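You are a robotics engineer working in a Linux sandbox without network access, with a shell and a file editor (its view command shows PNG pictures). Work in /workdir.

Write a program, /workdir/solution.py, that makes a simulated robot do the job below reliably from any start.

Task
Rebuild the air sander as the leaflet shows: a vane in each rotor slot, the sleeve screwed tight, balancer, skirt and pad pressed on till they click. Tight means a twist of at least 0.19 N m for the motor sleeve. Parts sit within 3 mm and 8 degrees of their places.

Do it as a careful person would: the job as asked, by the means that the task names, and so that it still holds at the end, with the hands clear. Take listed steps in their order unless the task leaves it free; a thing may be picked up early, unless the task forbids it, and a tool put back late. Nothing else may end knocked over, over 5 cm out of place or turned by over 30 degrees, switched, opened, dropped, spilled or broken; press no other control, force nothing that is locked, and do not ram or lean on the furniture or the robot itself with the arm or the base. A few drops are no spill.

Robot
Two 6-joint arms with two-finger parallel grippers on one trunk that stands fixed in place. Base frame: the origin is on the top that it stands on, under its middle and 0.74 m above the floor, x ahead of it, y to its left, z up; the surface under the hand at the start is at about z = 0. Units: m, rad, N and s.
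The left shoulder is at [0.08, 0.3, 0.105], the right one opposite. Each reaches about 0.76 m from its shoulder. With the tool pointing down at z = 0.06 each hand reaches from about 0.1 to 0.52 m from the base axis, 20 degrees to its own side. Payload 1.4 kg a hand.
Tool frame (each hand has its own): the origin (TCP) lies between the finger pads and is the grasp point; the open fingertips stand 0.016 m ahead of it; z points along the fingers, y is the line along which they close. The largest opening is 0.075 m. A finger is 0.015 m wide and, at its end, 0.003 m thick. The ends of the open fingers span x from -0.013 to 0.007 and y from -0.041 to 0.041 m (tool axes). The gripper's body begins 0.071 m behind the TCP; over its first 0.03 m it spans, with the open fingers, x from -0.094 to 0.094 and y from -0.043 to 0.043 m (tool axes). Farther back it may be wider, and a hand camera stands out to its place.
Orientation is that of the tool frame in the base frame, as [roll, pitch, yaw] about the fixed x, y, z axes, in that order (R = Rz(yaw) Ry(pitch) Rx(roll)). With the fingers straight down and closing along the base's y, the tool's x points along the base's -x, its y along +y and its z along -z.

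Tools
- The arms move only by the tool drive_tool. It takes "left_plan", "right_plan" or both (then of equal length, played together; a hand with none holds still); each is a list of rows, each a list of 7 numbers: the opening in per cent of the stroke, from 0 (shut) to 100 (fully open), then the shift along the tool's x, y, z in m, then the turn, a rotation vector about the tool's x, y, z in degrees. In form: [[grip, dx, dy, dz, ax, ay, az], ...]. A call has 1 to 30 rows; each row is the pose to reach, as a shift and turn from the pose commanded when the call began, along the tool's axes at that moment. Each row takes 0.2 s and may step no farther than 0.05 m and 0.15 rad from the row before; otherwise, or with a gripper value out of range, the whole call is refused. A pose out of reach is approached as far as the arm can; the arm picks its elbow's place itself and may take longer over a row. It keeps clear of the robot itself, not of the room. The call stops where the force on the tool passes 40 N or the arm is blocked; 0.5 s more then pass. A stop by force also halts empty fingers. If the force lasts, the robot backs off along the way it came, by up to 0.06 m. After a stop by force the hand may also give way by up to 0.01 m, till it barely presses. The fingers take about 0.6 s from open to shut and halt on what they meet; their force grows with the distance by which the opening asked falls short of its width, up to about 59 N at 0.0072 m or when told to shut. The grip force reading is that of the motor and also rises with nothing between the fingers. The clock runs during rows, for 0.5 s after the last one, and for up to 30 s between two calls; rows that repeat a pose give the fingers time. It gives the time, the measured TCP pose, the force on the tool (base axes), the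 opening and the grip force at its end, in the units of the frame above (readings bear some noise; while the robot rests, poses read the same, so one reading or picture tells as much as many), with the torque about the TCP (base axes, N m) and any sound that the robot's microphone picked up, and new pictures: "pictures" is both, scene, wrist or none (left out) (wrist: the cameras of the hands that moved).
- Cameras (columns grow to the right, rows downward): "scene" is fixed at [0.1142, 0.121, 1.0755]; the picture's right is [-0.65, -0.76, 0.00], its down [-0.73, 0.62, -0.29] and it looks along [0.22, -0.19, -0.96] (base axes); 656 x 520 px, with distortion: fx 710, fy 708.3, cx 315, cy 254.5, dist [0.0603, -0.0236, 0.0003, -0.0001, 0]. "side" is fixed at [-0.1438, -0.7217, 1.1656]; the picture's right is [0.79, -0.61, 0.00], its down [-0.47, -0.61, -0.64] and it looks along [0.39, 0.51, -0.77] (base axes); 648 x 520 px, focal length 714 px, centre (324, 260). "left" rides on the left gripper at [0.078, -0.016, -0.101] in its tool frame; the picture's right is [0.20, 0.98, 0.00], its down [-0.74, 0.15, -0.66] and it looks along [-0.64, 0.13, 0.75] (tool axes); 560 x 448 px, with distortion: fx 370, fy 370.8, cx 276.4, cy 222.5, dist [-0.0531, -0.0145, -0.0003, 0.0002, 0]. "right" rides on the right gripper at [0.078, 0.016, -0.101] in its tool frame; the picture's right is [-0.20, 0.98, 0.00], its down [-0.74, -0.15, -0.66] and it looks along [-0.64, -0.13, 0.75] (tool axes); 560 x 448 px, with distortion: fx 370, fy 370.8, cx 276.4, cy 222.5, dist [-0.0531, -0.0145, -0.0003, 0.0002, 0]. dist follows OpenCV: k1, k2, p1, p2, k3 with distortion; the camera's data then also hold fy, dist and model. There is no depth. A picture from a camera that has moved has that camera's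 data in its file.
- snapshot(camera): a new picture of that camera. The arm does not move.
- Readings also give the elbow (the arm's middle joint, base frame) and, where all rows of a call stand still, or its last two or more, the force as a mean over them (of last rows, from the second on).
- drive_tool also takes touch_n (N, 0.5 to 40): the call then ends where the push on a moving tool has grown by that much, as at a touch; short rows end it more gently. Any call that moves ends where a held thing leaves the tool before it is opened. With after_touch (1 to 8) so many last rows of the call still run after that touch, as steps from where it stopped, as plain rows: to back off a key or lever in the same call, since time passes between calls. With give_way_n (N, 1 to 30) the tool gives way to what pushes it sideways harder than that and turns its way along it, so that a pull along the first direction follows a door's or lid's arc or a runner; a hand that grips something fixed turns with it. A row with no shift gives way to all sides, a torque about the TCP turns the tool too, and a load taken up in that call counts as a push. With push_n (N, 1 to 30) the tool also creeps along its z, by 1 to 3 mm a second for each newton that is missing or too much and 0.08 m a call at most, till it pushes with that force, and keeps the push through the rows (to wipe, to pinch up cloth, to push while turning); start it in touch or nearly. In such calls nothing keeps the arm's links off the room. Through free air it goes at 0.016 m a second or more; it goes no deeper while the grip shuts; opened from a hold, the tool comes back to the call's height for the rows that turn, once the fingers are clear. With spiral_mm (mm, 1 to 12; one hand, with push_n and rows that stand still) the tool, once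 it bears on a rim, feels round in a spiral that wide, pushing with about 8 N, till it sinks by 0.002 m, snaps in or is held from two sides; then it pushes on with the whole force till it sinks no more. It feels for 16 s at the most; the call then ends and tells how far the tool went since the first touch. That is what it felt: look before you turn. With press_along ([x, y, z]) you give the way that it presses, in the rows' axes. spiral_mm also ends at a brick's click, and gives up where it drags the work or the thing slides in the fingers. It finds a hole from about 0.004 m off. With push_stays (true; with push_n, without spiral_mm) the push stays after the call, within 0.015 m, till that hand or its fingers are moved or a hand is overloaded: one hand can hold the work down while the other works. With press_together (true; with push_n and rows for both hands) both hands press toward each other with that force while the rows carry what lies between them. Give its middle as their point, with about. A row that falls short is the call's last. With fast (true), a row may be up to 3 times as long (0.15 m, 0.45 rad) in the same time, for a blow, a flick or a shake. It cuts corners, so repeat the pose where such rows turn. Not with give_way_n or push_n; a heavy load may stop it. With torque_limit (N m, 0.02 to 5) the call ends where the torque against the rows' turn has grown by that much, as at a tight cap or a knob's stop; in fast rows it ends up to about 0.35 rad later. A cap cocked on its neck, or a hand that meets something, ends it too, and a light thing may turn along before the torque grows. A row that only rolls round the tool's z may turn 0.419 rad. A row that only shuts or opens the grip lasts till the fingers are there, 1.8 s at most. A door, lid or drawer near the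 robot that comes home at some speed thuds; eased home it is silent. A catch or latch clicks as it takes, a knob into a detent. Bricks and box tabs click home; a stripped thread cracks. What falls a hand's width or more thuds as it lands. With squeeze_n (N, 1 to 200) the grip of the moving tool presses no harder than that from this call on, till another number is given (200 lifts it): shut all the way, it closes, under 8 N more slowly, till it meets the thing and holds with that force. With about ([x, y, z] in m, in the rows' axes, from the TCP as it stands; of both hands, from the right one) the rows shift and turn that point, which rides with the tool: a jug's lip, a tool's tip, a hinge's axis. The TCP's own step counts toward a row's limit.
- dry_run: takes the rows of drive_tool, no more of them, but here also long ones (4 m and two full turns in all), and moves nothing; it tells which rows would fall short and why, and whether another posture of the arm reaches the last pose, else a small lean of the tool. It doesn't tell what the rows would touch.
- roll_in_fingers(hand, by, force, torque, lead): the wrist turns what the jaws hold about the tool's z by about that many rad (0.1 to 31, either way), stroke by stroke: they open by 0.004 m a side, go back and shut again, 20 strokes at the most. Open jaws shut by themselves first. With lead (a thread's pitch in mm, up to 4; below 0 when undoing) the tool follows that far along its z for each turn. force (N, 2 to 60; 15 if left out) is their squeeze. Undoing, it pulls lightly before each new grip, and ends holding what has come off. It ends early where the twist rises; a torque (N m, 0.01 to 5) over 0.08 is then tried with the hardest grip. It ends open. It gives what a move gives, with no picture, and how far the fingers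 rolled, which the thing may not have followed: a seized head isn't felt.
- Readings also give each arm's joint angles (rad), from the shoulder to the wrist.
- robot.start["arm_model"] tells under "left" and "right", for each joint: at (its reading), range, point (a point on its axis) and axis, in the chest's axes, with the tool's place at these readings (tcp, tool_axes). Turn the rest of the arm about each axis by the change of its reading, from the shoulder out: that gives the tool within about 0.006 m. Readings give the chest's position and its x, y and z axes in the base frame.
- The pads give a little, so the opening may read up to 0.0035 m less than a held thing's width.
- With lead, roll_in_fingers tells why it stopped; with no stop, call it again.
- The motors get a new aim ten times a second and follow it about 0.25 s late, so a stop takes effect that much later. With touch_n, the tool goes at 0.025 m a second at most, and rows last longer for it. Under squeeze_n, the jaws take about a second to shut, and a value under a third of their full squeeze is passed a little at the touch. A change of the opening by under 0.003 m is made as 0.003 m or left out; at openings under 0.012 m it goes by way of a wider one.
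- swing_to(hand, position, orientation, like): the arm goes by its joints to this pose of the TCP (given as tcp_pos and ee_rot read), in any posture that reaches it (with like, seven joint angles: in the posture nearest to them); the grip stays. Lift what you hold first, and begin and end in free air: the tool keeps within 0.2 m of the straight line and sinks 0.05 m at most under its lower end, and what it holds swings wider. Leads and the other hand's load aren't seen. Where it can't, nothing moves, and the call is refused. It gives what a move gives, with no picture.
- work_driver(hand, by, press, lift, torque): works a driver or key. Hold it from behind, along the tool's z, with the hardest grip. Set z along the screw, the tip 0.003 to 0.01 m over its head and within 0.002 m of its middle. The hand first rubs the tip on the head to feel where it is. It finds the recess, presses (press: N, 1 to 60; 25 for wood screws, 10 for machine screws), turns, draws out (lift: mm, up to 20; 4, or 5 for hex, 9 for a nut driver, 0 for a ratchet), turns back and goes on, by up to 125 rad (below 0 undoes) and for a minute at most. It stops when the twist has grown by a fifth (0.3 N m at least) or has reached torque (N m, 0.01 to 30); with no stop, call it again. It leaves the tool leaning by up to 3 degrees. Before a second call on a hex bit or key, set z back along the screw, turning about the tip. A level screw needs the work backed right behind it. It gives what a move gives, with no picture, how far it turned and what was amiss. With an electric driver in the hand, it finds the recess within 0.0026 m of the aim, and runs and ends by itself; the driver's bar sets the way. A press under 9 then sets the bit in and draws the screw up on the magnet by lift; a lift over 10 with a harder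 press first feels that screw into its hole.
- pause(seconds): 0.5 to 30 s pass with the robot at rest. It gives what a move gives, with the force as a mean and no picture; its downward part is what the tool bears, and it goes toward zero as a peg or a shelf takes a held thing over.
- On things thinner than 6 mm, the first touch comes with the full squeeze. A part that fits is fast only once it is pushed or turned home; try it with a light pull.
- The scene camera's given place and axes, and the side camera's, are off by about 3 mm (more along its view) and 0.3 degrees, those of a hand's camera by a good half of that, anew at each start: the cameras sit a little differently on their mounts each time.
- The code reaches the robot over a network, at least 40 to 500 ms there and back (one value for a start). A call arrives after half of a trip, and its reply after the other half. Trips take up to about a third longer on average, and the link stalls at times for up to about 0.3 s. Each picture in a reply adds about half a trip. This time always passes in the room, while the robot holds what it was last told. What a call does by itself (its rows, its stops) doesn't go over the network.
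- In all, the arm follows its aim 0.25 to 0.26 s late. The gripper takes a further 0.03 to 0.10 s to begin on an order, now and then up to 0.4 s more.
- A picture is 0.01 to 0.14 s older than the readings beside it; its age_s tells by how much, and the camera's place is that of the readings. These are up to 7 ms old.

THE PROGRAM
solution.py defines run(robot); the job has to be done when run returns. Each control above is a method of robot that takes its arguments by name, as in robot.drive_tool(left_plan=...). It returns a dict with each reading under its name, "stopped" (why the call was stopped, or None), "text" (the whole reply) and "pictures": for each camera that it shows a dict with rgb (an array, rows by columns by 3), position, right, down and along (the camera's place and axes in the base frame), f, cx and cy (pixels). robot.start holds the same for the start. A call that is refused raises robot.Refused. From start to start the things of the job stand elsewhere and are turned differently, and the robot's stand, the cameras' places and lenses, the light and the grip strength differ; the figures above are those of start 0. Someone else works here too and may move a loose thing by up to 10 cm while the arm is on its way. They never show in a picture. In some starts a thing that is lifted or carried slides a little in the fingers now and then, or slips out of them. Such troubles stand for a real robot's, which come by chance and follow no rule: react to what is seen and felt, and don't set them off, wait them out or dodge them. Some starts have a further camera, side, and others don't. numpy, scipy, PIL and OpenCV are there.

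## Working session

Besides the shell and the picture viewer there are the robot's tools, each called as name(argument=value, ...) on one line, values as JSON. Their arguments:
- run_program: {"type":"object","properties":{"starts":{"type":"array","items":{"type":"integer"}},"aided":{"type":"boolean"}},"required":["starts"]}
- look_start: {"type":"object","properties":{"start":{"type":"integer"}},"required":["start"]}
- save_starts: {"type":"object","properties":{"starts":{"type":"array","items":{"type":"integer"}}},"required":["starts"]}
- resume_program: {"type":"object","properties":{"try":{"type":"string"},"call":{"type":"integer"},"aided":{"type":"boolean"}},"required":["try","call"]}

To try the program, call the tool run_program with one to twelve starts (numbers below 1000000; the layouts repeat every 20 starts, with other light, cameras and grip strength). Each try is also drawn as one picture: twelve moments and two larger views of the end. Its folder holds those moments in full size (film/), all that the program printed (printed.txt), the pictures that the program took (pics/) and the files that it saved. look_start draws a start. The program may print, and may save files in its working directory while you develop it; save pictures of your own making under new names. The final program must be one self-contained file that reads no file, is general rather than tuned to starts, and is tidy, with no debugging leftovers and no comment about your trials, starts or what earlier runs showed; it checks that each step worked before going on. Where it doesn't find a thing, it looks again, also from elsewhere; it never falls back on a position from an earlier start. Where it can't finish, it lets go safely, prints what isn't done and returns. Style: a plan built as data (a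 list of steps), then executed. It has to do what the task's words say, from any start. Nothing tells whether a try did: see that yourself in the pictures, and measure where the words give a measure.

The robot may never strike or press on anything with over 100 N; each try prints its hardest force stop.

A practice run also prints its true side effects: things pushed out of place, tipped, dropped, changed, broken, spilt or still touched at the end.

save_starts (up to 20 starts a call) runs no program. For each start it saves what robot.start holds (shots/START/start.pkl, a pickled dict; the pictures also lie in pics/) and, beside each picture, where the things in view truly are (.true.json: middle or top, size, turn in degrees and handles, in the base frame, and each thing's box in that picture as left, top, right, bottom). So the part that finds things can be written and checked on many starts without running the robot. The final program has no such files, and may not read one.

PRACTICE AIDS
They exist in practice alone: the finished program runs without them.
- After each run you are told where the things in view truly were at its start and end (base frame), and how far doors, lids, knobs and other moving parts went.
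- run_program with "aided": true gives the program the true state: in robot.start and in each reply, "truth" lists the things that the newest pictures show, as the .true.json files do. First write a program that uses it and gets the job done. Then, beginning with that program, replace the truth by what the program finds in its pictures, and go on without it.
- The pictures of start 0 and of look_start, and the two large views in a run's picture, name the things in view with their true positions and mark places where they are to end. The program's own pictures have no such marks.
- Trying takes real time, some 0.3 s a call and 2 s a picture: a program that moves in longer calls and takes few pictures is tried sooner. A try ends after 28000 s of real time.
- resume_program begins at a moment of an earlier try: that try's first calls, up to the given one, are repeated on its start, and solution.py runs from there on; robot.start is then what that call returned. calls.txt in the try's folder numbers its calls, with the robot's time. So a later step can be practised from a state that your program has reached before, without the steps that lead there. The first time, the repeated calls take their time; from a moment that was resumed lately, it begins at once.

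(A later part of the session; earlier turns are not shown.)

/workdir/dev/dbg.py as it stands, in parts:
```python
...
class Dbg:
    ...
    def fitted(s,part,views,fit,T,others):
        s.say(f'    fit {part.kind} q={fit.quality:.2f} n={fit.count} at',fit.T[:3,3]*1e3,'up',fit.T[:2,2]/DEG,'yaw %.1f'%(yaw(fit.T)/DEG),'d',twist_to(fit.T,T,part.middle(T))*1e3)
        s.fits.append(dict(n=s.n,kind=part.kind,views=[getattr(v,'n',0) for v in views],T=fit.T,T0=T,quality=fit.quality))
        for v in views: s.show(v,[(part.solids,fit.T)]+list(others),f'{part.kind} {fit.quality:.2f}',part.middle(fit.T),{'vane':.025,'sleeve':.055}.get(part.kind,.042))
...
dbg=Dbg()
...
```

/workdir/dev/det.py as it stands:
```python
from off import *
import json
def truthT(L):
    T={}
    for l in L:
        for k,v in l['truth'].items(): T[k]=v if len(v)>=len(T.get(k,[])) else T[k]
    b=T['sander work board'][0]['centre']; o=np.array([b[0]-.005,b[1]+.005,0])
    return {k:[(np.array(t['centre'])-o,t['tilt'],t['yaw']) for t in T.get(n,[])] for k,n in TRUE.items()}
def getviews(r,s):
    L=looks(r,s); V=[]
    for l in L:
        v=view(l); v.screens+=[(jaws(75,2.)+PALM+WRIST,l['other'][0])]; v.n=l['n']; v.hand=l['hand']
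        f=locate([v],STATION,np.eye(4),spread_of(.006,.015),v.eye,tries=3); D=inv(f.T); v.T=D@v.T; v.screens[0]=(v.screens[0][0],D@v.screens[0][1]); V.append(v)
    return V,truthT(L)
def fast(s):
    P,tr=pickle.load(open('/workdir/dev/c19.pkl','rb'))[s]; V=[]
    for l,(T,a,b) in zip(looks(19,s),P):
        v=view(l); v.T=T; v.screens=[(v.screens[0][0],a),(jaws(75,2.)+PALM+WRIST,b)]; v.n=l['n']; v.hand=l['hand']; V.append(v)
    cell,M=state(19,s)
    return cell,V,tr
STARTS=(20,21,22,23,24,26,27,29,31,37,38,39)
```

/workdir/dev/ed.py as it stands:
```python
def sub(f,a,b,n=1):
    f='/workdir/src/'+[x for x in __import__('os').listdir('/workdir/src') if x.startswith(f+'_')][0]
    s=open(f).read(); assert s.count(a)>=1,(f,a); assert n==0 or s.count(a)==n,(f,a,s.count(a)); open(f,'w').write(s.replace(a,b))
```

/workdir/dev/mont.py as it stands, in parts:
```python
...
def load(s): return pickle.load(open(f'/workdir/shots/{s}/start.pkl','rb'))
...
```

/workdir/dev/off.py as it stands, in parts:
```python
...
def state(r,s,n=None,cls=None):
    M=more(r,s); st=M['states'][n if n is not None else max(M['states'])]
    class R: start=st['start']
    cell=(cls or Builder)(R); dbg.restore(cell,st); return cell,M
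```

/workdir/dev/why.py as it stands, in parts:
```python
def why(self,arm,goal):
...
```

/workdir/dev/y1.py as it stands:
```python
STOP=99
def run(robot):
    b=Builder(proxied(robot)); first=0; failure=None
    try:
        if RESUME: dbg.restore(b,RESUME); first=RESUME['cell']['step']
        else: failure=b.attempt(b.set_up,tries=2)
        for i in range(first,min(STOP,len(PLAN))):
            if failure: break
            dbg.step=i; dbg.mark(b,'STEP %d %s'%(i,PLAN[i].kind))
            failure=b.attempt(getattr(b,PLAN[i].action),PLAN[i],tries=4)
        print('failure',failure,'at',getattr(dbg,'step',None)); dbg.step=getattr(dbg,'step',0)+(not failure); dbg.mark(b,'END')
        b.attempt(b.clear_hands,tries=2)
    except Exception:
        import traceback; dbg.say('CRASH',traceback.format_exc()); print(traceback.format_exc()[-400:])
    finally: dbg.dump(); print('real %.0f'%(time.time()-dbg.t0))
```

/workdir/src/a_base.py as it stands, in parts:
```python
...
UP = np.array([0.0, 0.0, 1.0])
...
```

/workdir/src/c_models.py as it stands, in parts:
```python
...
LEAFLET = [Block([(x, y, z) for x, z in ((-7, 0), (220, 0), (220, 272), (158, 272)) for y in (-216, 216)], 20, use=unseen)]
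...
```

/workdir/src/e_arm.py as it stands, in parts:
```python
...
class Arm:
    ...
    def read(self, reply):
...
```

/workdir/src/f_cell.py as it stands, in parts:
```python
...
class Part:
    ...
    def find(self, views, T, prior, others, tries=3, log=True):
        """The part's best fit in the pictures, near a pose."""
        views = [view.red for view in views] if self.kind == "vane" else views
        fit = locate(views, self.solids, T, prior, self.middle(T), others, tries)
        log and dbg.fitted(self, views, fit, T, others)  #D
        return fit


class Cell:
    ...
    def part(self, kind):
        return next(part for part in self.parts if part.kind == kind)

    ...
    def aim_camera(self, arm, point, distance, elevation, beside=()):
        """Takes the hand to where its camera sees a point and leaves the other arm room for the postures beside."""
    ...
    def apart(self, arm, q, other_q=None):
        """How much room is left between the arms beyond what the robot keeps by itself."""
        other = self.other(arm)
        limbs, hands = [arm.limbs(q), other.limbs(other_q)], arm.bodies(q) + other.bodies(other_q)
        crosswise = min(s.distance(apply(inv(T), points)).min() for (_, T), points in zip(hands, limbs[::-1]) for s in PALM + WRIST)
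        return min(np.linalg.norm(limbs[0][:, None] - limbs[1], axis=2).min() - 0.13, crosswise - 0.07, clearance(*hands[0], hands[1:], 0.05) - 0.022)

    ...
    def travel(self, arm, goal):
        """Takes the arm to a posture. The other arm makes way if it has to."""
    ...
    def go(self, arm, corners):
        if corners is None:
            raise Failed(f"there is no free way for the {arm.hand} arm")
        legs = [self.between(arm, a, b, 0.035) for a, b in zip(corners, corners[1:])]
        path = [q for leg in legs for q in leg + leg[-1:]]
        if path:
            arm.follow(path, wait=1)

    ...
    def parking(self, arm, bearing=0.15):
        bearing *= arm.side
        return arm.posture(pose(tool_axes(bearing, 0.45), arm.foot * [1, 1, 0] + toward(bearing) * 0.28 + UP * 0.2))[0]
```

```bash
cd /workdir; cat src/i_build.py src/j_run.py dev/dbg.py dev/ed.py dev/off.py dev/p1.py dev/ov.py
```

```text
# ---------------------------------------------------------------- building

# action: what is done. base: the part that guides this one. The rest in mm: the level at which the part is let go, how far
# over it the part enters its fit and clears all below it, and how closely it is lined up along its own x and y.
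Step = namedtuple("Step", "action kind base level entry clear play")

VANE_DROP, SLEEVE_TIGHT, THREAD_PITCH = 13 * MM, 70.5 * MM, 1.5 * MM
HOVER = 3.5 * MM
PECKS = np.array([0, 0, 0.4, -0.4, 0, 0.8, -0.8]) * MM


def in_slot(rotor, slot):
    """The pose of a vane that sits in a slot."""
    return pose(rot([0, 0, yaw(rotor) + slot * SLOT_PITCH]), apply(rotor, [0, 0, 0.03])) @ shift(x=0.011, z=-0.02)


class Builder(Handler):
    """Carries out the steps of the plan."""

    def __init__(self, robot):
        super().__init__(robot)
        self.slots = {}

    def holder(self, part):
        return next((arm for arm in self.arms if arm.load is part), None)

    def both(self, arm):
        return [self.look(arm), self.look(self.other(arm))]

    def seats(self, step):
        """The poses in which the step's part may be let go."""
        base = self.part(step.base).T if step.base else np.eye(4)
        if step.kind == "vane":
            return [shift(z=VANE_DROP) @ in_slot(base, slot) @ turn(z=flip) for slot in range(SLOTS) if slot not in self.slots for flip in (0, np.pi)]
        x, y, _ = apply(base, [PIN * (step.base == "balancer"), 0, (step.level + step.entry) * MM - base[2, 3]])
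        return [shift(x, y, step.level * MM) @ turn(z=angle) for angle in ([-np.pi / 2] if step.kind == "balancer" else SPINS)]

    def watch_base(self, step, goal, views):
        """The goal, corrected by where the pictures show the guiding part."""
        if step.base:
            try:
                self.refresh(self.part(step.base), views, 0.3 * MM, [0.005, 0.005, 0.04 if step.kind == "vane" else 0.02])
            except Lost:
                return goal
            self.turn_vanes_along()
        return min(self.seats(step), key=lambda seat: np.abs(seat - goal).sum())

    def align(self, arm, step, goal, offset, play):
        """Looks and nudges until the foot of the load is at an offset from the goal. Returns the goal as last seen."""
        spin = {"vane": 0.03, "balancer": 0.05}.get(step.kind, 0.3)
        spread = spread_of([*play, max(1.4 * MM, 2 * play[0])], [0.03, 0.03, spin], goal[:3, :3])
        for looks_left in range(7, -1, -1):
            views = self.both(arm)
            self.measure(arm, views)
            goal = self.watch_base(step, goal, views)
            aim = goal @ offset
            off = twist_to(aim, arm.pose() @ arm.hold, aim[:3, 3])
            dbg.say("align", np.r_[off[:3] @ goal[:3, :3], off[3:]] * 1e3)  #D
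            if off @ np.linalg.solve(spread, off) < 2.0 or not looks_left:
                return goal
            arm.settle(aim @ inv(arm.hold), aim[:3, 3], spread * 0.6, 1)

    def lower(self, arm, step, goal):
        """Lowers the load into its fit. Tells whether it went in."""
        self.sink(arm, min(self.height(arm, goal) + 2 * MM, 0.012))
        dbg.say("sunk", self.height(arm, goal) * 1e3, (arm.aim - arm.q) * 1e3)  #D
        if step.entry > 12 and self.height(arm, goal) < (step.entry - 1) * MM:
            arm.follow(arm.line(shift(z=-self.height(arm, goal) - 3 * MM) @ arm.pose(), 0.004), free=False)
            dbg.say("sunk more", self.height(arm, goal) * 1e3, (arm.aim - arm.q) * 1e3)  #D
        self.measure(arm, self.both(arm))
        dbg.say("seen", twist_to(arm.pose() @ arm.hold, goal, goal[:3, 3]) * 1e3)  #D
        if step.action == "press":
            return self.push_home(arm, step, goal)
        return self.height(arm, goal) < min(0.55 * step.entry, 4) * MM

    def push_home(self, arm, step, goal):
        """Presses on the load harder and harder until it clicks."""
        home = arm.posture(shift(z=-self.height(arm, goal)) @ arm.pose(), arm.q)[0]
        for force in range(4, 37, 4):
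            if arm.load.clicked or (force > 12 and self.height(arm, goal) > (step.entry - 3) * MM):
                break
            lead = arm.push(goal[:3, 3], -UP * force)
            arm.send([home + lead + arm.lead(lead)] * 2, 0.6)
            dbg.say("press", force, self.height(arm, goal) * 1e3, dbg.last[arm.hand + "_ft_force"])  #D
        arm.send([home + arm.lag.mean(0)] * 2, 0.6)
        return arm.load.clicked

    def insert(self, arm, step, goals):
        """Takes the load to its seat and lets it go there."""
        above, play = (step.clear + 10) * MM, np.array(step.play) * MM
        goal = self.best_goal(arm, goals, above)
        if goal is None:
            self.put_aside(arm)
            raise Failed(f"the {step.kind} had to be taken anew")
        postures = [arm.posture(shift(z=z) @ goal @ inv(arm.hold))[0] for z in (above, 0)]
        self.travel(arm, postures[0])
        self.aim_camera(self.other(arm), goal[:3, 3] + UP * above / 2, 0.2, 0.5, postures)
        dbg.mark(self, step.kind + " above")  #D
        goal = self.align(arm, step, goal, shift(z=above), np.full(2, (1.2 if step.clear > step.entry + 5 else 4) * MM))
        for peck in PECKS:
            hover = shift(0, peck, step.entry * MM + HOVER)
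            arm.slide(goal @ hover @ inv(arm.hold), 0.006)
            goal = self.align(arm, step, goal, hover, play)
            if self.lower(arm, step, goal):
                self.release(arm)
                return goal
            dbg.say("BLOCKED", step.kind)  #D
        raise Failed(f"the {step.kind} would not go in")

    def sits(self, part, step):
        """Whether a part, as last seen, is where the step puts it."""
        off = np.abs(part.T[:3, 3] - self.seats(step)[0][:3, 3])
        dbg.say("sits?", part.kind, off * 1e3, tilt(part.T) / DEG, part.clicked)  #D
        if step.action == "press":
            return part.clicked and off.max() < 3 * MM
        return off[:2].max() < 2 * MM and off[2] < (2.5 if part.kind == "sleeve" else 1.3) * MM and tilt(part.T) < 3 * DEG

    def place(self, step):
        part = self.part(step.kind)
        if not self.holder(part):
            if part.T is None:
                self.find_again(part)
            part.seated = self.sits(part, step)
            if part.seated:
                return
            part.clicked = False
            self.fetch(part, self.seats(step), (step.clear + 10) * MM)
        arm = self.holder(part)
        goal = self.insert(arm, step, self.seats(step))
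        part.T = pose(rot([0, 0, yaw(part.T)]), goal[:3, 3])
        self.refresh(part, self.both(arm), np.array([1, 1, 2]) * MM, [0.025, 0.025, 0.05])
        part.seated = self.sits(part, step)
        if not part.seated:
            raise Failed(f"the {part.kind} does not sit right")

    press = place

    # The vanes.

    def turn_vanes_along(self):
        for slot, vane in self.slots.items():
            vane.T = in_slot(self.part("rotor").T, slot)

    def spin_rotor(self, angle):
        rotor = self.part("rotor")
        rest = rotor.T
        move = self.plan(rotor, rest, [rest @ turn(z=angle)], 0)
        if not move or not self.approach(rotor, move):
            raise Failed("the rotor cannot be turned")
        arm = move.arm
        self.take(rotor, move)
        turns = np.linspace(0, angle, int(abs(angle) / 0.1) + 2)[1:]
        arm.follow(arm.posture(np.array([moved(arm.pose(), np.r_[0, 0, 0, 0, 0, a], rest[:3, 3]) for a in turns]), arm.q)[0], free=False)
        self.release(arm)
        rotor.T = pose(rot([0, 0, yaw(rotor.T)]), rest[:3, 3])
        self.turn_vanes_along()
        self.refresh(rotor, [self.look(arm)], 0.4 * MM, [0.01, 0.01, 0.1])
        self.turn_vanes_along()

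    def drop_in(self, step):
        """Puts one more vane into the rotor, turning an empty slot toward the arm if none is at hand."""
        loose = [part for part in self.parts if part.kind == "vane" and not part.seated]
        vane = min(loose, key=lambda part: -1 if self.holder(part) else 9 if part.T is None else np.linalg.norm(part.T[:2, 3]))
        if not self.holder(vane):
            if vane.T is None:
                self.find_again(vane)
            arm = min(self.arms, key=lambda arm: np.linalg.norm(arm.foot - vane.middle()))
            for _ in range(3):
                turns = [wrap(np.pi + arm.heading(np.zeros(3)) - np.arctan2(seat[1, 3], seat[0, 3])) for seat in self.seats(step)]
                goals = [seat for seat, angle in zip(self.seats(step), turns) if abs(angle) < 1.25]
                if goals and self.plan(vane, vane.T, goals, (step.clear + 10) * MM):
                    break
                angle = min(turns, key=abs)
                self.spin_rotor(np.clip(angle + np.sign(angle) * 0.6 * (len(loose) > 1), -2, 2))
            self.fetch(vane, goals or self.seats(step), (step.clear + 10) * MM)
        arm = self.holder(vane)
        goal = self.insert(arm, step, self.seats(step))
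        views = self.both(arm)
        self.watch_base(step, goal, views)
        slot = min(range(SLOTS), key=lambda slot: np.linalg.norm((in_slot(self.part("rotor").T, slot) - goal)[:2, 3]))
        seat, others = in_slot(self.part("rotor").T, slot), self.obstacles(vane)
        fits = [vane.find(views, shift(z=z) @ seat, spread_of(np.array([1, 0.3, 2.5]) * MM, [0.02, 0.05, 0.02], seat[:3, :3]), others, 2) for z in (0, 0.006, 0.012)]
        best = max(fits, key=lambda fit: fit.score)
        dbg.say("vane sits?", slot, [(round(f.score, 2), round((f.T[2, 3] - seat[2, 3]) * 1e3, 1)) for f in fits])  #D
        if best.quality < 0.25:
            raise Lost(vane, "in its slot")
        vane.T = best.T
        if best.T[2, 3] - seat[2, 3] > 2.5 * MM:
            raise Failed("a vane stands proud of its slot")
        vane.seated, self.slots[slot] = True, vane

    # The sleeve.

    def screw(self, step):
        """Turns the sleeve down stroke by stroke, with a grip so light that it slips once the sleeve is well tight."""
        sleeve = self.part(step.kind)

        def ring(arm, first, last):
            angles = np.linspace(first, last, int(abs(last - first) / 0.12) + 2) + arm.heading(np.zeros(3))
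            return np.array([shift(z=sleeve.T[2, 3] - 4 * MM) @ grasp(GRIPS[sleeve.kind], angle, 12 * DEG) for angle in angles])

        choices = [(strain(arm, ring(arm, -sweep, sweep)).max() - 9 * sweep, arm, sweep) for arm in self.arms for sweep in (1.6, 1.3, 1.0, 0.7)]
        cost, arm, sweep = min(choices, key=lambda choice: choice[0])
        if not np.isfinite(cost):
            raise Failed("the sleeve cannot be reached")
        self.park(self.other(arm))
        arm.set_opening(STROKE, 200)
        self.travel(arm, arm.posture(ring(arm, 0, 0)[0] @ shift(z=-BACK_OFF))[0])
        self.look(arm)
        arm.slide(ring(arm, 0, 0)[0])
        angle, squeeze = 0.0, 8
        for _ in range(int(45 / sweep / 2) + 4):
            arm.follow(arm.posture(ring(arm, angle, sweep))[0])
            idle = abs(arm.aim - arm.q)[5]
            self.refresh(sleeve, [self.look(arm)], np.array([0.3, 0.3, 1]) * MM, [0.01, 0.01, 0.05])
            low = sleeve.T[2, 3] < SLEEVE_TIGHT + 1.5 * MM
            arm.set_opening(0.0, squeeze)
            arm.send([arm.aim], 0.6)
            start, twist = arm.pose(), 0.0
            for turns in np.split(np.linspace(0, -2 * sweep, 29)[1:], 2):
                arm.follow(arm.posture(np.array([moved(start, np.r_[0, 0, a * THREAD_PITCH / (2 * np.pi), 0, 0, a], np.zeros(3)) for a in turns]))[0], free=False)
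                angle, twist = sweep + turns[-1], (abs(arm.aim - arm.q)[5] - idle) * STIFFNESS[5]
                dbg.say("stroke", squeeze, sleeve.T[2, 3] * 1e3, tilt(sleeve.T) / DEG, "idle", idle * 1e3, "twist", twist, dbg.last[arm.hand + "_torque"], arm.gap * 1e3, dbg.last[arm.hand + "_grip_force"])  #D
                if twist > 0.32:
                    break
            arm.set_opening(STROKE, 200)
            if twist > 0.32 and low:
                arm.slide(arm.pose() @ shift(z=-BACK_OFF))
                self.refresh(sleeve, [self.look(arm)], np.array([0.3, 0.3, 1]) * MM, [0.01, 0.01, 0.05])
                return
            if low and twist > 0.1:
                squeeze = min(squeeze + 8, 32)
        raise Failed("the sleeve did not come tight")

    # When something has gone wrong.

    def recover(self, failure):
        """Brings both hands into free air and forgets what can no longer be trusted."""
        for arm in self.arms:
            part = arm.load
            if part and part.seated:
                self.release(arm)
            elif part and not (self.grips(arm) and self.still_held(arm)):
                part.T, arm.load, arm.weight = arm.pose() @ arm.hold, None, 0.0
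                part.lose()
            elif part and part.clicked:
                self.release(arm)
            if not arm.load:
                arm.set_opening(max(arm.opening, min(arm.gap + 0.01, STROKE)), 200)
            if self.room_for(arm, arm.q, self.obstacles(), 0.015) < 0.015:
                arm.follow([self.raised(arm, arm.q, arm.pose()[2, 3] + 0.01 * k) for k in range(1, 5)], free=False)
        if isinstance(failure, Lost) and not failure.part.seated and not self.holder(failure.part):
            failure.part.lose()

    def still_held(self, arm):
        """Whether a vane, too thin to tell by the jaws' gap, is still to be seen between them."""
        try:
            return arm.load.kind != "vane" or self.measure(arm, [self.look(arm)], loose=True)
        except Lost:
            return False

    def attempt(self, work, *arguments, tries=6):
        """Does a piece of work, with fresh tries after failures. Returns the last failure, or None."""
        failure = None
        for _ in range(tries):
            try:
                if failure:
                    self.recover(failure)
                work(*arguments)
                return None
            except Failed as new_failure:
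                failure = new_failure
                dbg.say("FAILED", failure); dbg.mark(self, "failed")  #D
        return failure

    def set_up(self):
        for arm in self.arms:
            self.find_mount(arm, self.robot.start["pictures"][arm.hand])
        self.find_station()
        self.find_parts()

    def clear_hands(self):
        for arm in self.arms:
            if arm.load:
                self.put_aside(arm)
        for arm in self.arms:
            self.park(arm)


# ---------------------------------------------------------------- the job

PLAN = [Step("place", "rear plate", None, 74, 6.1, 6.1, (0.45, 0.45)),
        Step("place", "rotor", "rear plate", 81, 10, 10, (0.45, 0.45)),
        Step("place", "cylinder", "rear plate", 88.7, 2.3, 48.3, (0.35, 0.35)),
        *[Step("drop_in", "vane", "rotor", 104, 7, 8, (0.55, 0.28))] * SLOTS,
        Step("place", "front plate", "rotor", 111, 26, 26, (0.4, 0.4)),
        Step("place", "sleeve", None, 76, 4, 61, (0.45, 0.45)),
        Step("screw", "sleeve", None, 76, 4, 61, None),
        Step("press", "balancer", "rotor", 127, 10, 10, (0.4, 0.4)),
        Step("press", "skirt", "sleeve", 119.3, 6.5, 30, (0.4, 0.4)),
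        Step("press", "pad", "balancer", 139, 8, 8, (0.4, 0.4))]


def run(robot):
    builder, left = Builder(robot), list(PLAN)
    failure = builder.attempt(builder.set_up, tries=3)
    while left and not failure:
        failure = builder.attempt(getattr(builder, left[0].action), left[0])
        if not failure:
            left.pop(0)
    if failure:
        print(f"Stopped because {failure}. Not done:", ", ".join(f"{step.action} {step.kind}" for step in left))
    if builder.attempt(builder.clear_hands, tries=3):
        print("The hands could not be cleared.")


import pickle, time, os, base64
STD=('time','left_tcp','left_ee','left_ft','left_torque','left_finger','left_grip','left_joint','left_elbow','right_tcp','right_ee','right_ft','right_torque','right_finger','right_grip','right_joint','right_elbow','chest','left_mean','right_mean','left joints allow','right joints allow')
ARMKEYS='aim lag slack base tip local mount offset play cov opening hold weight grip'.split()
class Dbg:
    def __init__(s): s.n=0; s.truth={}; s.t0=time.time(); s.log=[]; s.fits=[]; s.pic=0; s.sim=0; s.last=None; s.f=None; s.states={}; s.calls=[]; s.cands=[]; s.conf=[]
    def say(s,*a):
        if s.f is None: s.f=open('log.txt','w')
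        print(f'[{s.n} {s.sim:.0f}s]',*[np.round(x,2) if isinstance(x,(np.ndarray,float)) else x for x in a],file=s.f,flush=True)
    def called(s,cell,name,k,r):
        s.n+=1; s.sim=r.get('time',s.sim)
        if 'time' in r: s.last=r; s.calls.append((s.n,name,k,{a:b for a,b in r.items() if a not in('pictures','truth')}))
        if 'truth' in r and name=='snapshot':
            s.truth={}
            for t in r['truth']: s.truth.setdefault(t['name'],[]).append(t)
        extra=[l for l in r['text'].split('\n') if not l.startswith(STD)] if name!='snapshot' else []
        if extra or r.get('stopped'): s.say('  !',name,r.get('stopped'),extra)
    def looked(s,cell,a,view,fit,prior):
        view.n=s.n; view.hand=a.hand
        s.say(f'  look {a.hand} q={fit.quality:.2f} n={fit.count} d=',twist_to(fit.T,np.eye(4),np.zeros(3)+[0,0,.08])*1e3)
        s.log.append(dict(n=s.n,hand=a.hand,T=view.T,tool=a.pose(),gap=a.gap,q=a.q,quality=fit.quality,truth=s.truth,other=(cell.other(a).pose(),cell.other(a).gap),
            parts=[(p.kind,p.T,p.seated) for p in cell.parts],load=[(b.load.kind,b.pose()@b.hold) for b in cell.arms if b.load]))
    def moved(s,arm,wanted,went,free):
        if np.abs(wanted).max()<.08: s.say('      step',arm.hand[0],np.round(wanted*1e3).astype(int),np.round(went*1e3).astype(int))
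    def fitted(s,part,views,fit,T,others):
        s.say(f'    fit {part.kind} q={fit.quality:.2f} n={fit.count} at',fit.T[:3,3]*1e3,'up',fit.T[:2,2]/DEG,'yaw %.1f'%(yaw(fit.T)/DEG),'d',twist_to(fit.T,T,part.middle(T))*1e3)
        s.fits.append(dict(n=s.n,kind=part.kind,views=[getattr(v,'n',0) for v in views],T=fit.T,T0=T,quality=fit.quality))
        for v in views: s.show(v,[(part.solids,fit.T)]+list(others),f'{part.kind} {fit.quality:.2f}',part.middle(fit.T),{'vane':.025,'sleeve':.055}.get(part.kind,.042))
    def show(s,view,things,tag,centre=None,half=.045,size=340):
        centre=things[0][1][:3,3] if centre is None else centre
        u=view.project(centre); r=int(np.clip(half*view.f[0]/np.linalg.norm(centre-view.eye),20,220)); h,w=view.rgb.shape[:2]
        x0=int(np.clip(u[0]-r,0,w-2*r)); y0=int(np.clip(u[1]-r,0,h-2*r)); f=size/(2*r)
        im=cv2.resize(view.rgb[y0:y0+2*r,x0:x0+2*r],(size,size),interpolation=cv2.INTER_CUBIC)
        for i,(so,T) in enumerate(things):
            if i and np.linalg.norm(T[:2,3]-centre[:2])>.06: continue
            p,uv,n=view.outline(so,T,[t for j,t in enumerate(things) if j!=i])
            for u in uv:
                c=((u-[x0,y0]+.5)*f-.5)*16
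                cv2.circle(im,(int(c[0]),int(c[1])),12 if i==0 else 9,[(0,255,0),(255,0,255),(0,255,255)][min(i,2)],-1,cv2.LINE_AA,4)
        im=im[::-1,::-1,::-1].copy(); cv2.putText(im,f'{getattr(view,"n",0)} {getattr(view,"hand","s")[0]} {tag}',(3,14),0,.5,(255,255,255),1,cv2.LINE_AA)
        s.pic+=1; cv2.imwrite(f'o_{s.n:04d}_{s.pic:04d}.jpg',im,[1,90])
    def mark(s,cell,tag):
        s.states[s.n]=dict(tag=tag,n=s.n,arms=[dict({k:(tuple(a.grip) if k=='grip' and a.grip else copy.deepcopy(getattr(a,k))) for k in ARMKEYS},load=cell.parts.index(a.load) if a.load else None) for a in cell.arms],
            parts=[{k:copy.deepcopy(v) for k,v in vars(p).items() if k not in('solids','height','cloud','radius','period')} for p in cell.parts],S=getattr(s,'S',None),cell=dict(room=[T for _,T in cell.room[1:]],slots={k:cell.parts.index(v) for k,v in getattr(cell,'slots',{}).items()},step=getattr(s,'step',0)),start={k:v for k,v in {**cell.robot.start,**(s.last or {})}.items() if k not in('pictures','truth')})
        s.say('=== mark',s.n,tag,'real %.0f'%(time.time()-s.t0)); s.dump()
    def restore(s,cell,st):
        s.n=st['n']; s.S=st['S']; s.last=cell.robot.start
        for a,d in zip(cell.arms,st['arms']):
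            for k,v in d.items(): setattr(a,k,v)
            a.grip=Grip(*d['grip']) if d.get('grip') else None
            a.load=None if d['load'] is None else cell.parts[d['load']]
        for p,d in zip(cell.parts,st['parts']): vars(p).update(d)
        if 'cell' in st:
            cell.room[1:]=[(LEAFLET,T) for T in st['cell']['room']]; cell.slots={k:cell.parts[v] for k,v in st['cell']['slots'].items()}
    def dump(s):
        pickle.dump(s.log,open('log.pkl','wb')); pickle.dump(dict(states=s.states,fits=s.fits,calls=s.calls),open('more.pkl','wb'))
dbg=Dbg()
np.set_printoptions(precision=2,suppress=True,linewidth=200)
TRUE={'rear plate':'rear end plate','rotor':'rotor','cylinder':'motor cylinder','vane':'vane','front plate':'front end plate','sleeve':'motor sleeve','balancer':'balancer','skirt':'dust skirt','pad':'sanding pad'}
class Proxy:
    def __init__(s,robot,start): s._r=robot; s.start=start
    def __getattr__(s,k): return getattr(s._r,k)
def proxied(robot): return Proxy(robot,RESUME['start']) if RESUME else robot
def sub(f,a,b,n=1):
    f='/workdir/src/'+[x for x in __import__('os').listdir('/workdir/src') if x.startswith(f+'_')][0]
    s=open(f).read(); assert s.count(a)>=1,(f,a); assert n==0 or s.count(a)==n,(f,a,s.count(a)); open(f,'w').write(s.replace(a,b))
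from dw import *
import re
for f in sorted(glob.glob('/workdir/src/[e-z]_*.py')): exec(compile(open(f).read(),f,'exec'))
exec(open('/workdir/dev/dbg.py').read())
dbg.say=lambda *a: print(*[np.round(x,2) if isinstance(x,(np.ndarray,float)) else x for x in a]); dbg.show=lambda *a,**k: None
def more(r,s): return pickle.load(open(glob.glob(f'/workdir/runs/{r:03d}_start{s}*')[0]+'/more.pkl','rb'))
def state(r,s,n=None,cls=None):
    M=more(r,s); st=M['states'][n if n is not None else max(M['states'])]
    class R: start=st['start']
    cell=(cls or Builder)(R); dbg.restore(cell,st); return cell,M
from det import *
exec(open('why.py').read()); say=dbg.say; dbg.say=lambda *a:None
for s in map(int,sys.argv[1:]):
    cell,M=state(19,s); Ts,L=pickle.load(open(f'/tmp/found{s}.pkl','rb')); cell.room[1:]=[(LEAFLET,L)]; t0=time.time()
    for p,T in zip(cell.parts,Ts): p.T=T
    out=[]
    for b in cell.arms: b.q=cell.parking(b); b.follow=lambda path,b=b,**k: setattr(b,'q',path[-1])
    for st in PLAN:
        if st.action=='screw': cell.part('sleeve').T=shift(z=.0705); continue
        p=[p for p in cell.parts if p.kind==st.kind and not p.seated][0]; above=(st.clear+10)*MM; goals=cell.seats(st)
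        if st.kind=='vane':
            a=cell.arms[0].heading(np.zeros(3))+np.pi; cell.slots={}; goals=[shift(z=.013)@in_slot(shift(z=.081)@turn(z=a+d),0)@turn(z=f) for d in (.9,) for f in (0,np.pi)]
        m=cell.plan(p,p.T,goals,above); tag=''
        if not m:
            try:
                m0=cell.stopover(p,goals,above); tag=f'STOP({m0.arm.hand[0]}{np.arccos(-m0.grasp[2,2])/DEG:.0f})'; p.T=m0.goal; m=cell.plan(p,p.T,goals,above)
            except Failed as f: out.append(p.kind+' NONE'); p.T=goals[0]; p.seated=True; continue
        arm=m.arm; q=arm.posture(p.T@m.grasp@shift(z=-BACK_OFF))[0]
        arm.gap=opening(m.grip,m.spare)
        try: cell.travel(arm,q)
        except Failed: tag+='!w1'+why(cell,arm,q)
        arm.q=arm.posture(shift(z=.02)@p.T@m.grasp)[0]; arm.load=p; arm.hold=inv(m.grasp); arm.gap=m.grip.width*MM; arm.grip=m.grip
        g=cell.best_goal(arm,goals,above)
        if g is None: tag+='!goal'; g=m.goal
        o=cell.other(arm); beside=[arm.posture(shift(z=z)@g@inv(arm.hold))[0] for z in (above,0)]
        try: cell.travel(arm,beside[0])
        except Failed: tag+='!w3'+why(cell,arm,beside[0]); arm.q=beside[0]
        try: cell.aim_camera(o,g[:3,3]+UP*above/2,.2,.5,beside); tag+=' %.0f'%(np.linalg.norm(apply(o.pose(),o.mount[:3,3])-g[:3,3])*100)
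        except Failed: tag+='!view'+str(arm.q)+str(o.q)+str(cell.apart(arm,arm.q))
        out.append(f'{p.kind[:4]} {arm.hand[0]}{np.arccos(-m.grasp[2,2])/DEG:.0f}{"n" if m.spare<.01 else ""}{tag}'); arm.load=None; arm.gap=STROKE
        p.T=g if st.kind!='vane' else shift(z=-.013)@g; p.seated=True
    print(s,', '.join(out),f'{time.time()-t0:.0f}s',flush=True)
"""ov.py run start first last [every]: montage of the fit overlays"""
from mont import *
r,s,a,b=map(int,sys.argv[1:5]); pat=sys.argv[5:] 
d=glob.glob(f'/workdir/runs/{r:03d}_start{s}*')[0]
F=[f for f in sorted(glob.glob(d+'/o_*.jpg')) if a<=int(os.path.basename(f).split('_')[1])<=b]
if pat: F=[f for f in F if str(int(os.path.basename(f).split('_')[1])) in pat]
print(len(F)); F=F[-20:]; n=4 if len(F)<=12 else 5; z=340 if n==4 else 272
save('a',grid([cv2.resize(cv2.imread(f)[...,::-1],(z,z),interpolation=cv2.INTER_AREA) for f in F],n))
```

```bash
cd /workdir/dev; export OMP_NUM_THREADS=1 OPENBLAS_NUM_THREADS=1
python3 - <<'E'
from ed import sub
sub('f',"(0, 0.025, 0.05, 0.08), (0.12, 0.3, -0.05)))","(0, 0.025, 0.05, 0.08, 0.12), (0.12, 0.3, -0.05)))")
E
cat why.py; time python3 p1.py 21
```

```text
def why(self,arm,goal):
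    bodies, ends = self.obstacles(), [arm.q, goal]
    rooms = [self.room_for(arm, q, bodies, 0.015) - 0.001 for q in ends]
    places = [arm.pose(q)[:3, 3] for q in ends]
    closest = min(0, self.apart(arm, arm.q) - 0.002); out=[]
    for level in (.1,.13,.16,.19,.22,.26):
        corners = [arm.q] + [self.raised(arm, q, level) for q in ends] + [goal]; bad=set()
        for i,(a,b) in enumerate(zip(corners, corners[1:])):
            for q in self.between(arm,a,b,.011):
                place = arm.pose(q)[:3, 3]
                wanted = min(0.014, *[room + 0.12 * max(np.linalg.norm(place - p) + min(room, 0) * 3 - .06, 0) for room, p in zip(rooms, places)])
                if self.room_for(arm,q,bodies,max(wanted,0))<wanted: bad.add(f'r{i}')
                if arm.limbs(q)[:,2].min()<=.09: bad.add(f'l{i}')
                if self.apart(arm,q)<closest: bad.add(f'a{i}')
                if not(arm.unfolded(q) or not arm.unfolded(arm.q)): bad.add(f'u{i}')
        out.append(''.join(sorted(bad)))
    return '['+' '.join(out)+']'
21 rear l22 32, roto l22 28, cyli l22 29, vane l33 25, vane l33 25, vane l33 25, vane l33 25, vane l33 25, fron l22!view[ 0.69  0.34  1.26  1.19  1.51 -0.1 ][ 0.29  0.28  1.64  1.1   0.64 -1.36]0.004448762869220642, slee l30 29, bala r30 28, skir r30 33, pad r30 32 29s
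real	0m29.392s
user	0m29.314s
sys	0m0.052s
```

```bash
cd /workdir/dev; export OMP_NUM_THREADS=1 OPENBLAS_NUM_THREADS=1
sed -e "s|except Failed: tag+='!view'.*|except Failed: tag+='!view'; pickle.dump(([a.q for a in cell.arms],beside,g,above,[p.T for p in cell.parts],arm.hold),open('/tmp/v21.pkl','wb')); break|" p1.py > p3.py; python3 p3.py 21
cat > p4.py <<'E'
from det import *
exec(open('why.py').read()); dbg.say=lambda *a:None
s=21
cell,M=state(19,s); Ts,L=pickle.load(open(f'/tmp/found{s}.pkl','rb')); cell.room[1:]=[(LEAFLET,L)]
qs,beside,g,above,Ts,hold=pickle.load(open('/tmp/v21.pkl','rb'))
for p,T in zip(cell.parts,Ts): p.T=T
for a,q in zip(cell.arms,qs): a.q=q
a,o=cell.arms; a.load=cell.part('front plate'); a.hold=hold; a.gap=.04
print(a.foot,o.foot,beside)
w=cell.way
def way(arm,q,alone=False):
    r=w(arm,q,alone); print(q,cell.apart(arm,q),r is not None,why(cell,arm,q)); return r
cell.way=way
try: cell.aim_camera(o,g[:3,3]+UP*above/2,.2,.5,beside)
except Exception as e: print(e)
E
python3 p4.py
```

```text
21 rear l22 32, roto l22 28, cyli l22 29, vane l33 25, vane l33 25, vane l33 25, vane l33 25, vane l33 25 25s
[-0.31  0.26  0.06] [-0.31 -0.34  0.06] [array([ 0.69,  0.34,  1.26,  1.19,  1.51, -0.1 ]), array([ 0.69,  0.32,  1.44,  1.04,  1.51, -0.1 ])]
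[ 0.8  -0.14  1.56  1.27  1.54 -0.  ] 0.015565580190368224 False [a1 a1 a0a1 a0a1 a0a1 a0a1]
[ 0.8  -0.36  1.95  0.78  1.53  0.  ] 0.018073329722298276 False [a1 a1 a0a1 a0a1 a0a1 a0a1]
[ 0.8  -0.42  2.33  0.33  1.54  0.01] 0.010440251747317893 False [a1 a1 a0a1 a0a1 a0a1 a0a1]
[ 0.8  -0.41  2.14  0.67  1.54  0.  ] 0.016814482552443992 False [a1 a1 a0a1 a0a1 a0a1 a0a1]
[ 0.8  -0.25  1.63  1.14  1.53 -0.  ] 0.021803722901002964 False [a1 a1 a0a1 a0a1 a0a1 a0a1]
[ 1.03 -0.07  1.49  1.33  1.77  0.48] 0.013619149795450702 False [a1 a1 a0a1 a0a1 a0a1 a0a1]
[ 1.08 -0.27  1.87  0.85  1.94  0.43] 0.012926971639361358 False [a1 a1 a0a1 a0a1 a0a1 a0a1]
[ 0.8  -0.56  2.44  0.18  1.53  0.01] 0.02206632565215865 False [a1 a1 a0a1 a0a1 a0a1 a0a1]
[ 0.8  -0.36  1.89  1.02  1.53 -0.  ] 0.026692396645226983 False [a1 a1 a0a1 a0a1 a0a1 a0a1]
[ 0.8  -0.55  2.23  0.53  1.53  0.01] 0.028000000000000004 False [a1 a1 a0a1 a0a1 a0a1 a0a1]
[ 0.51 -0.3   2.05  0.74  1.14 -0.45] 0.010412248714540544 False [a1 a1 a0a1 a0a1 a0a1 a0a1]
[ 1.1  -0.31  2.05  0.74  1.94  0.46] 0.010743375344589308 False [a1 a1 a0a1 a0a1 a0a1 a0a1]
the right camera cannot get a view
```

```bash
cd /workdir/dev; export OMP_NUM_THREADS=1 OPENBLAS_NUM_THREADS=1
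python3 - <<'E'
from ed import sub
sub('f',"""        for q in itertools.islice(free, 12):
            if self.way(arm, q, alone=not beside):
                return self.travel(arm, q)
""","""        for from_afar, postures in enumerate(itertools.tee(itertools.islice(free, 8))):
            if from_afar:
                self.go(arm, self.way(arm, self.parking(arm)))
            for q in postures:
                if self.way(arm, q, alone=not beside):
                    return self.travel(arm, q)
""")
sub('f',"def find(self, views, T, prior, others, tries=3, log=True):","def find(self, views, T, prior, others, tries=3):")
sub('f',"        log and dbg.fitted(self","        dbg.quiet or dbg.fitted(self")
sub('g',"        fits = [part.find([view], T, prior, others, 2, False) for T, prior in ways]\n","        dbg.quiet = True  #D\n        fits = [part.find([view], T, prior, others, 2) for T, prior in ways]\n        dbg.quiet = False  #D\n")
E
sed -i 's/def __init__(s): s.n=0;/def __init__(s): s.quiet=False; s.n=0;/' dbg.py
python3 p1.py 21; cd ..; sed -i 's/^STOP=.*/STOP=4/' dev/y1.py; dev/mk y1.py; ls runs | tail -14
```

```text
21 rear l22 32, roto l22 28, cyli l22 29, vane l33 25, vane l33 25, vane l33 25, vane l33 25, vane l33 25, fron l22 33, slee l30 29, bala r30 28, skir r30 33, pad r30 32 31s
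017_start0
018_start0
019_start20
019_start21
019_start22
019_start23
019_start24
019_start26
019_start27
019_start29
019_start31
019_start37
019_start38
019_start39
```

```bash
cd /workdir; sed -i 's/^STOP=.*/STOP=99/' dev/y1.py; dev/mk y1.py; df -h . | tail -1; du -sh runs
```

```text
/dev/vda        252G  2.3G   79G   3% /
707M	runs
```

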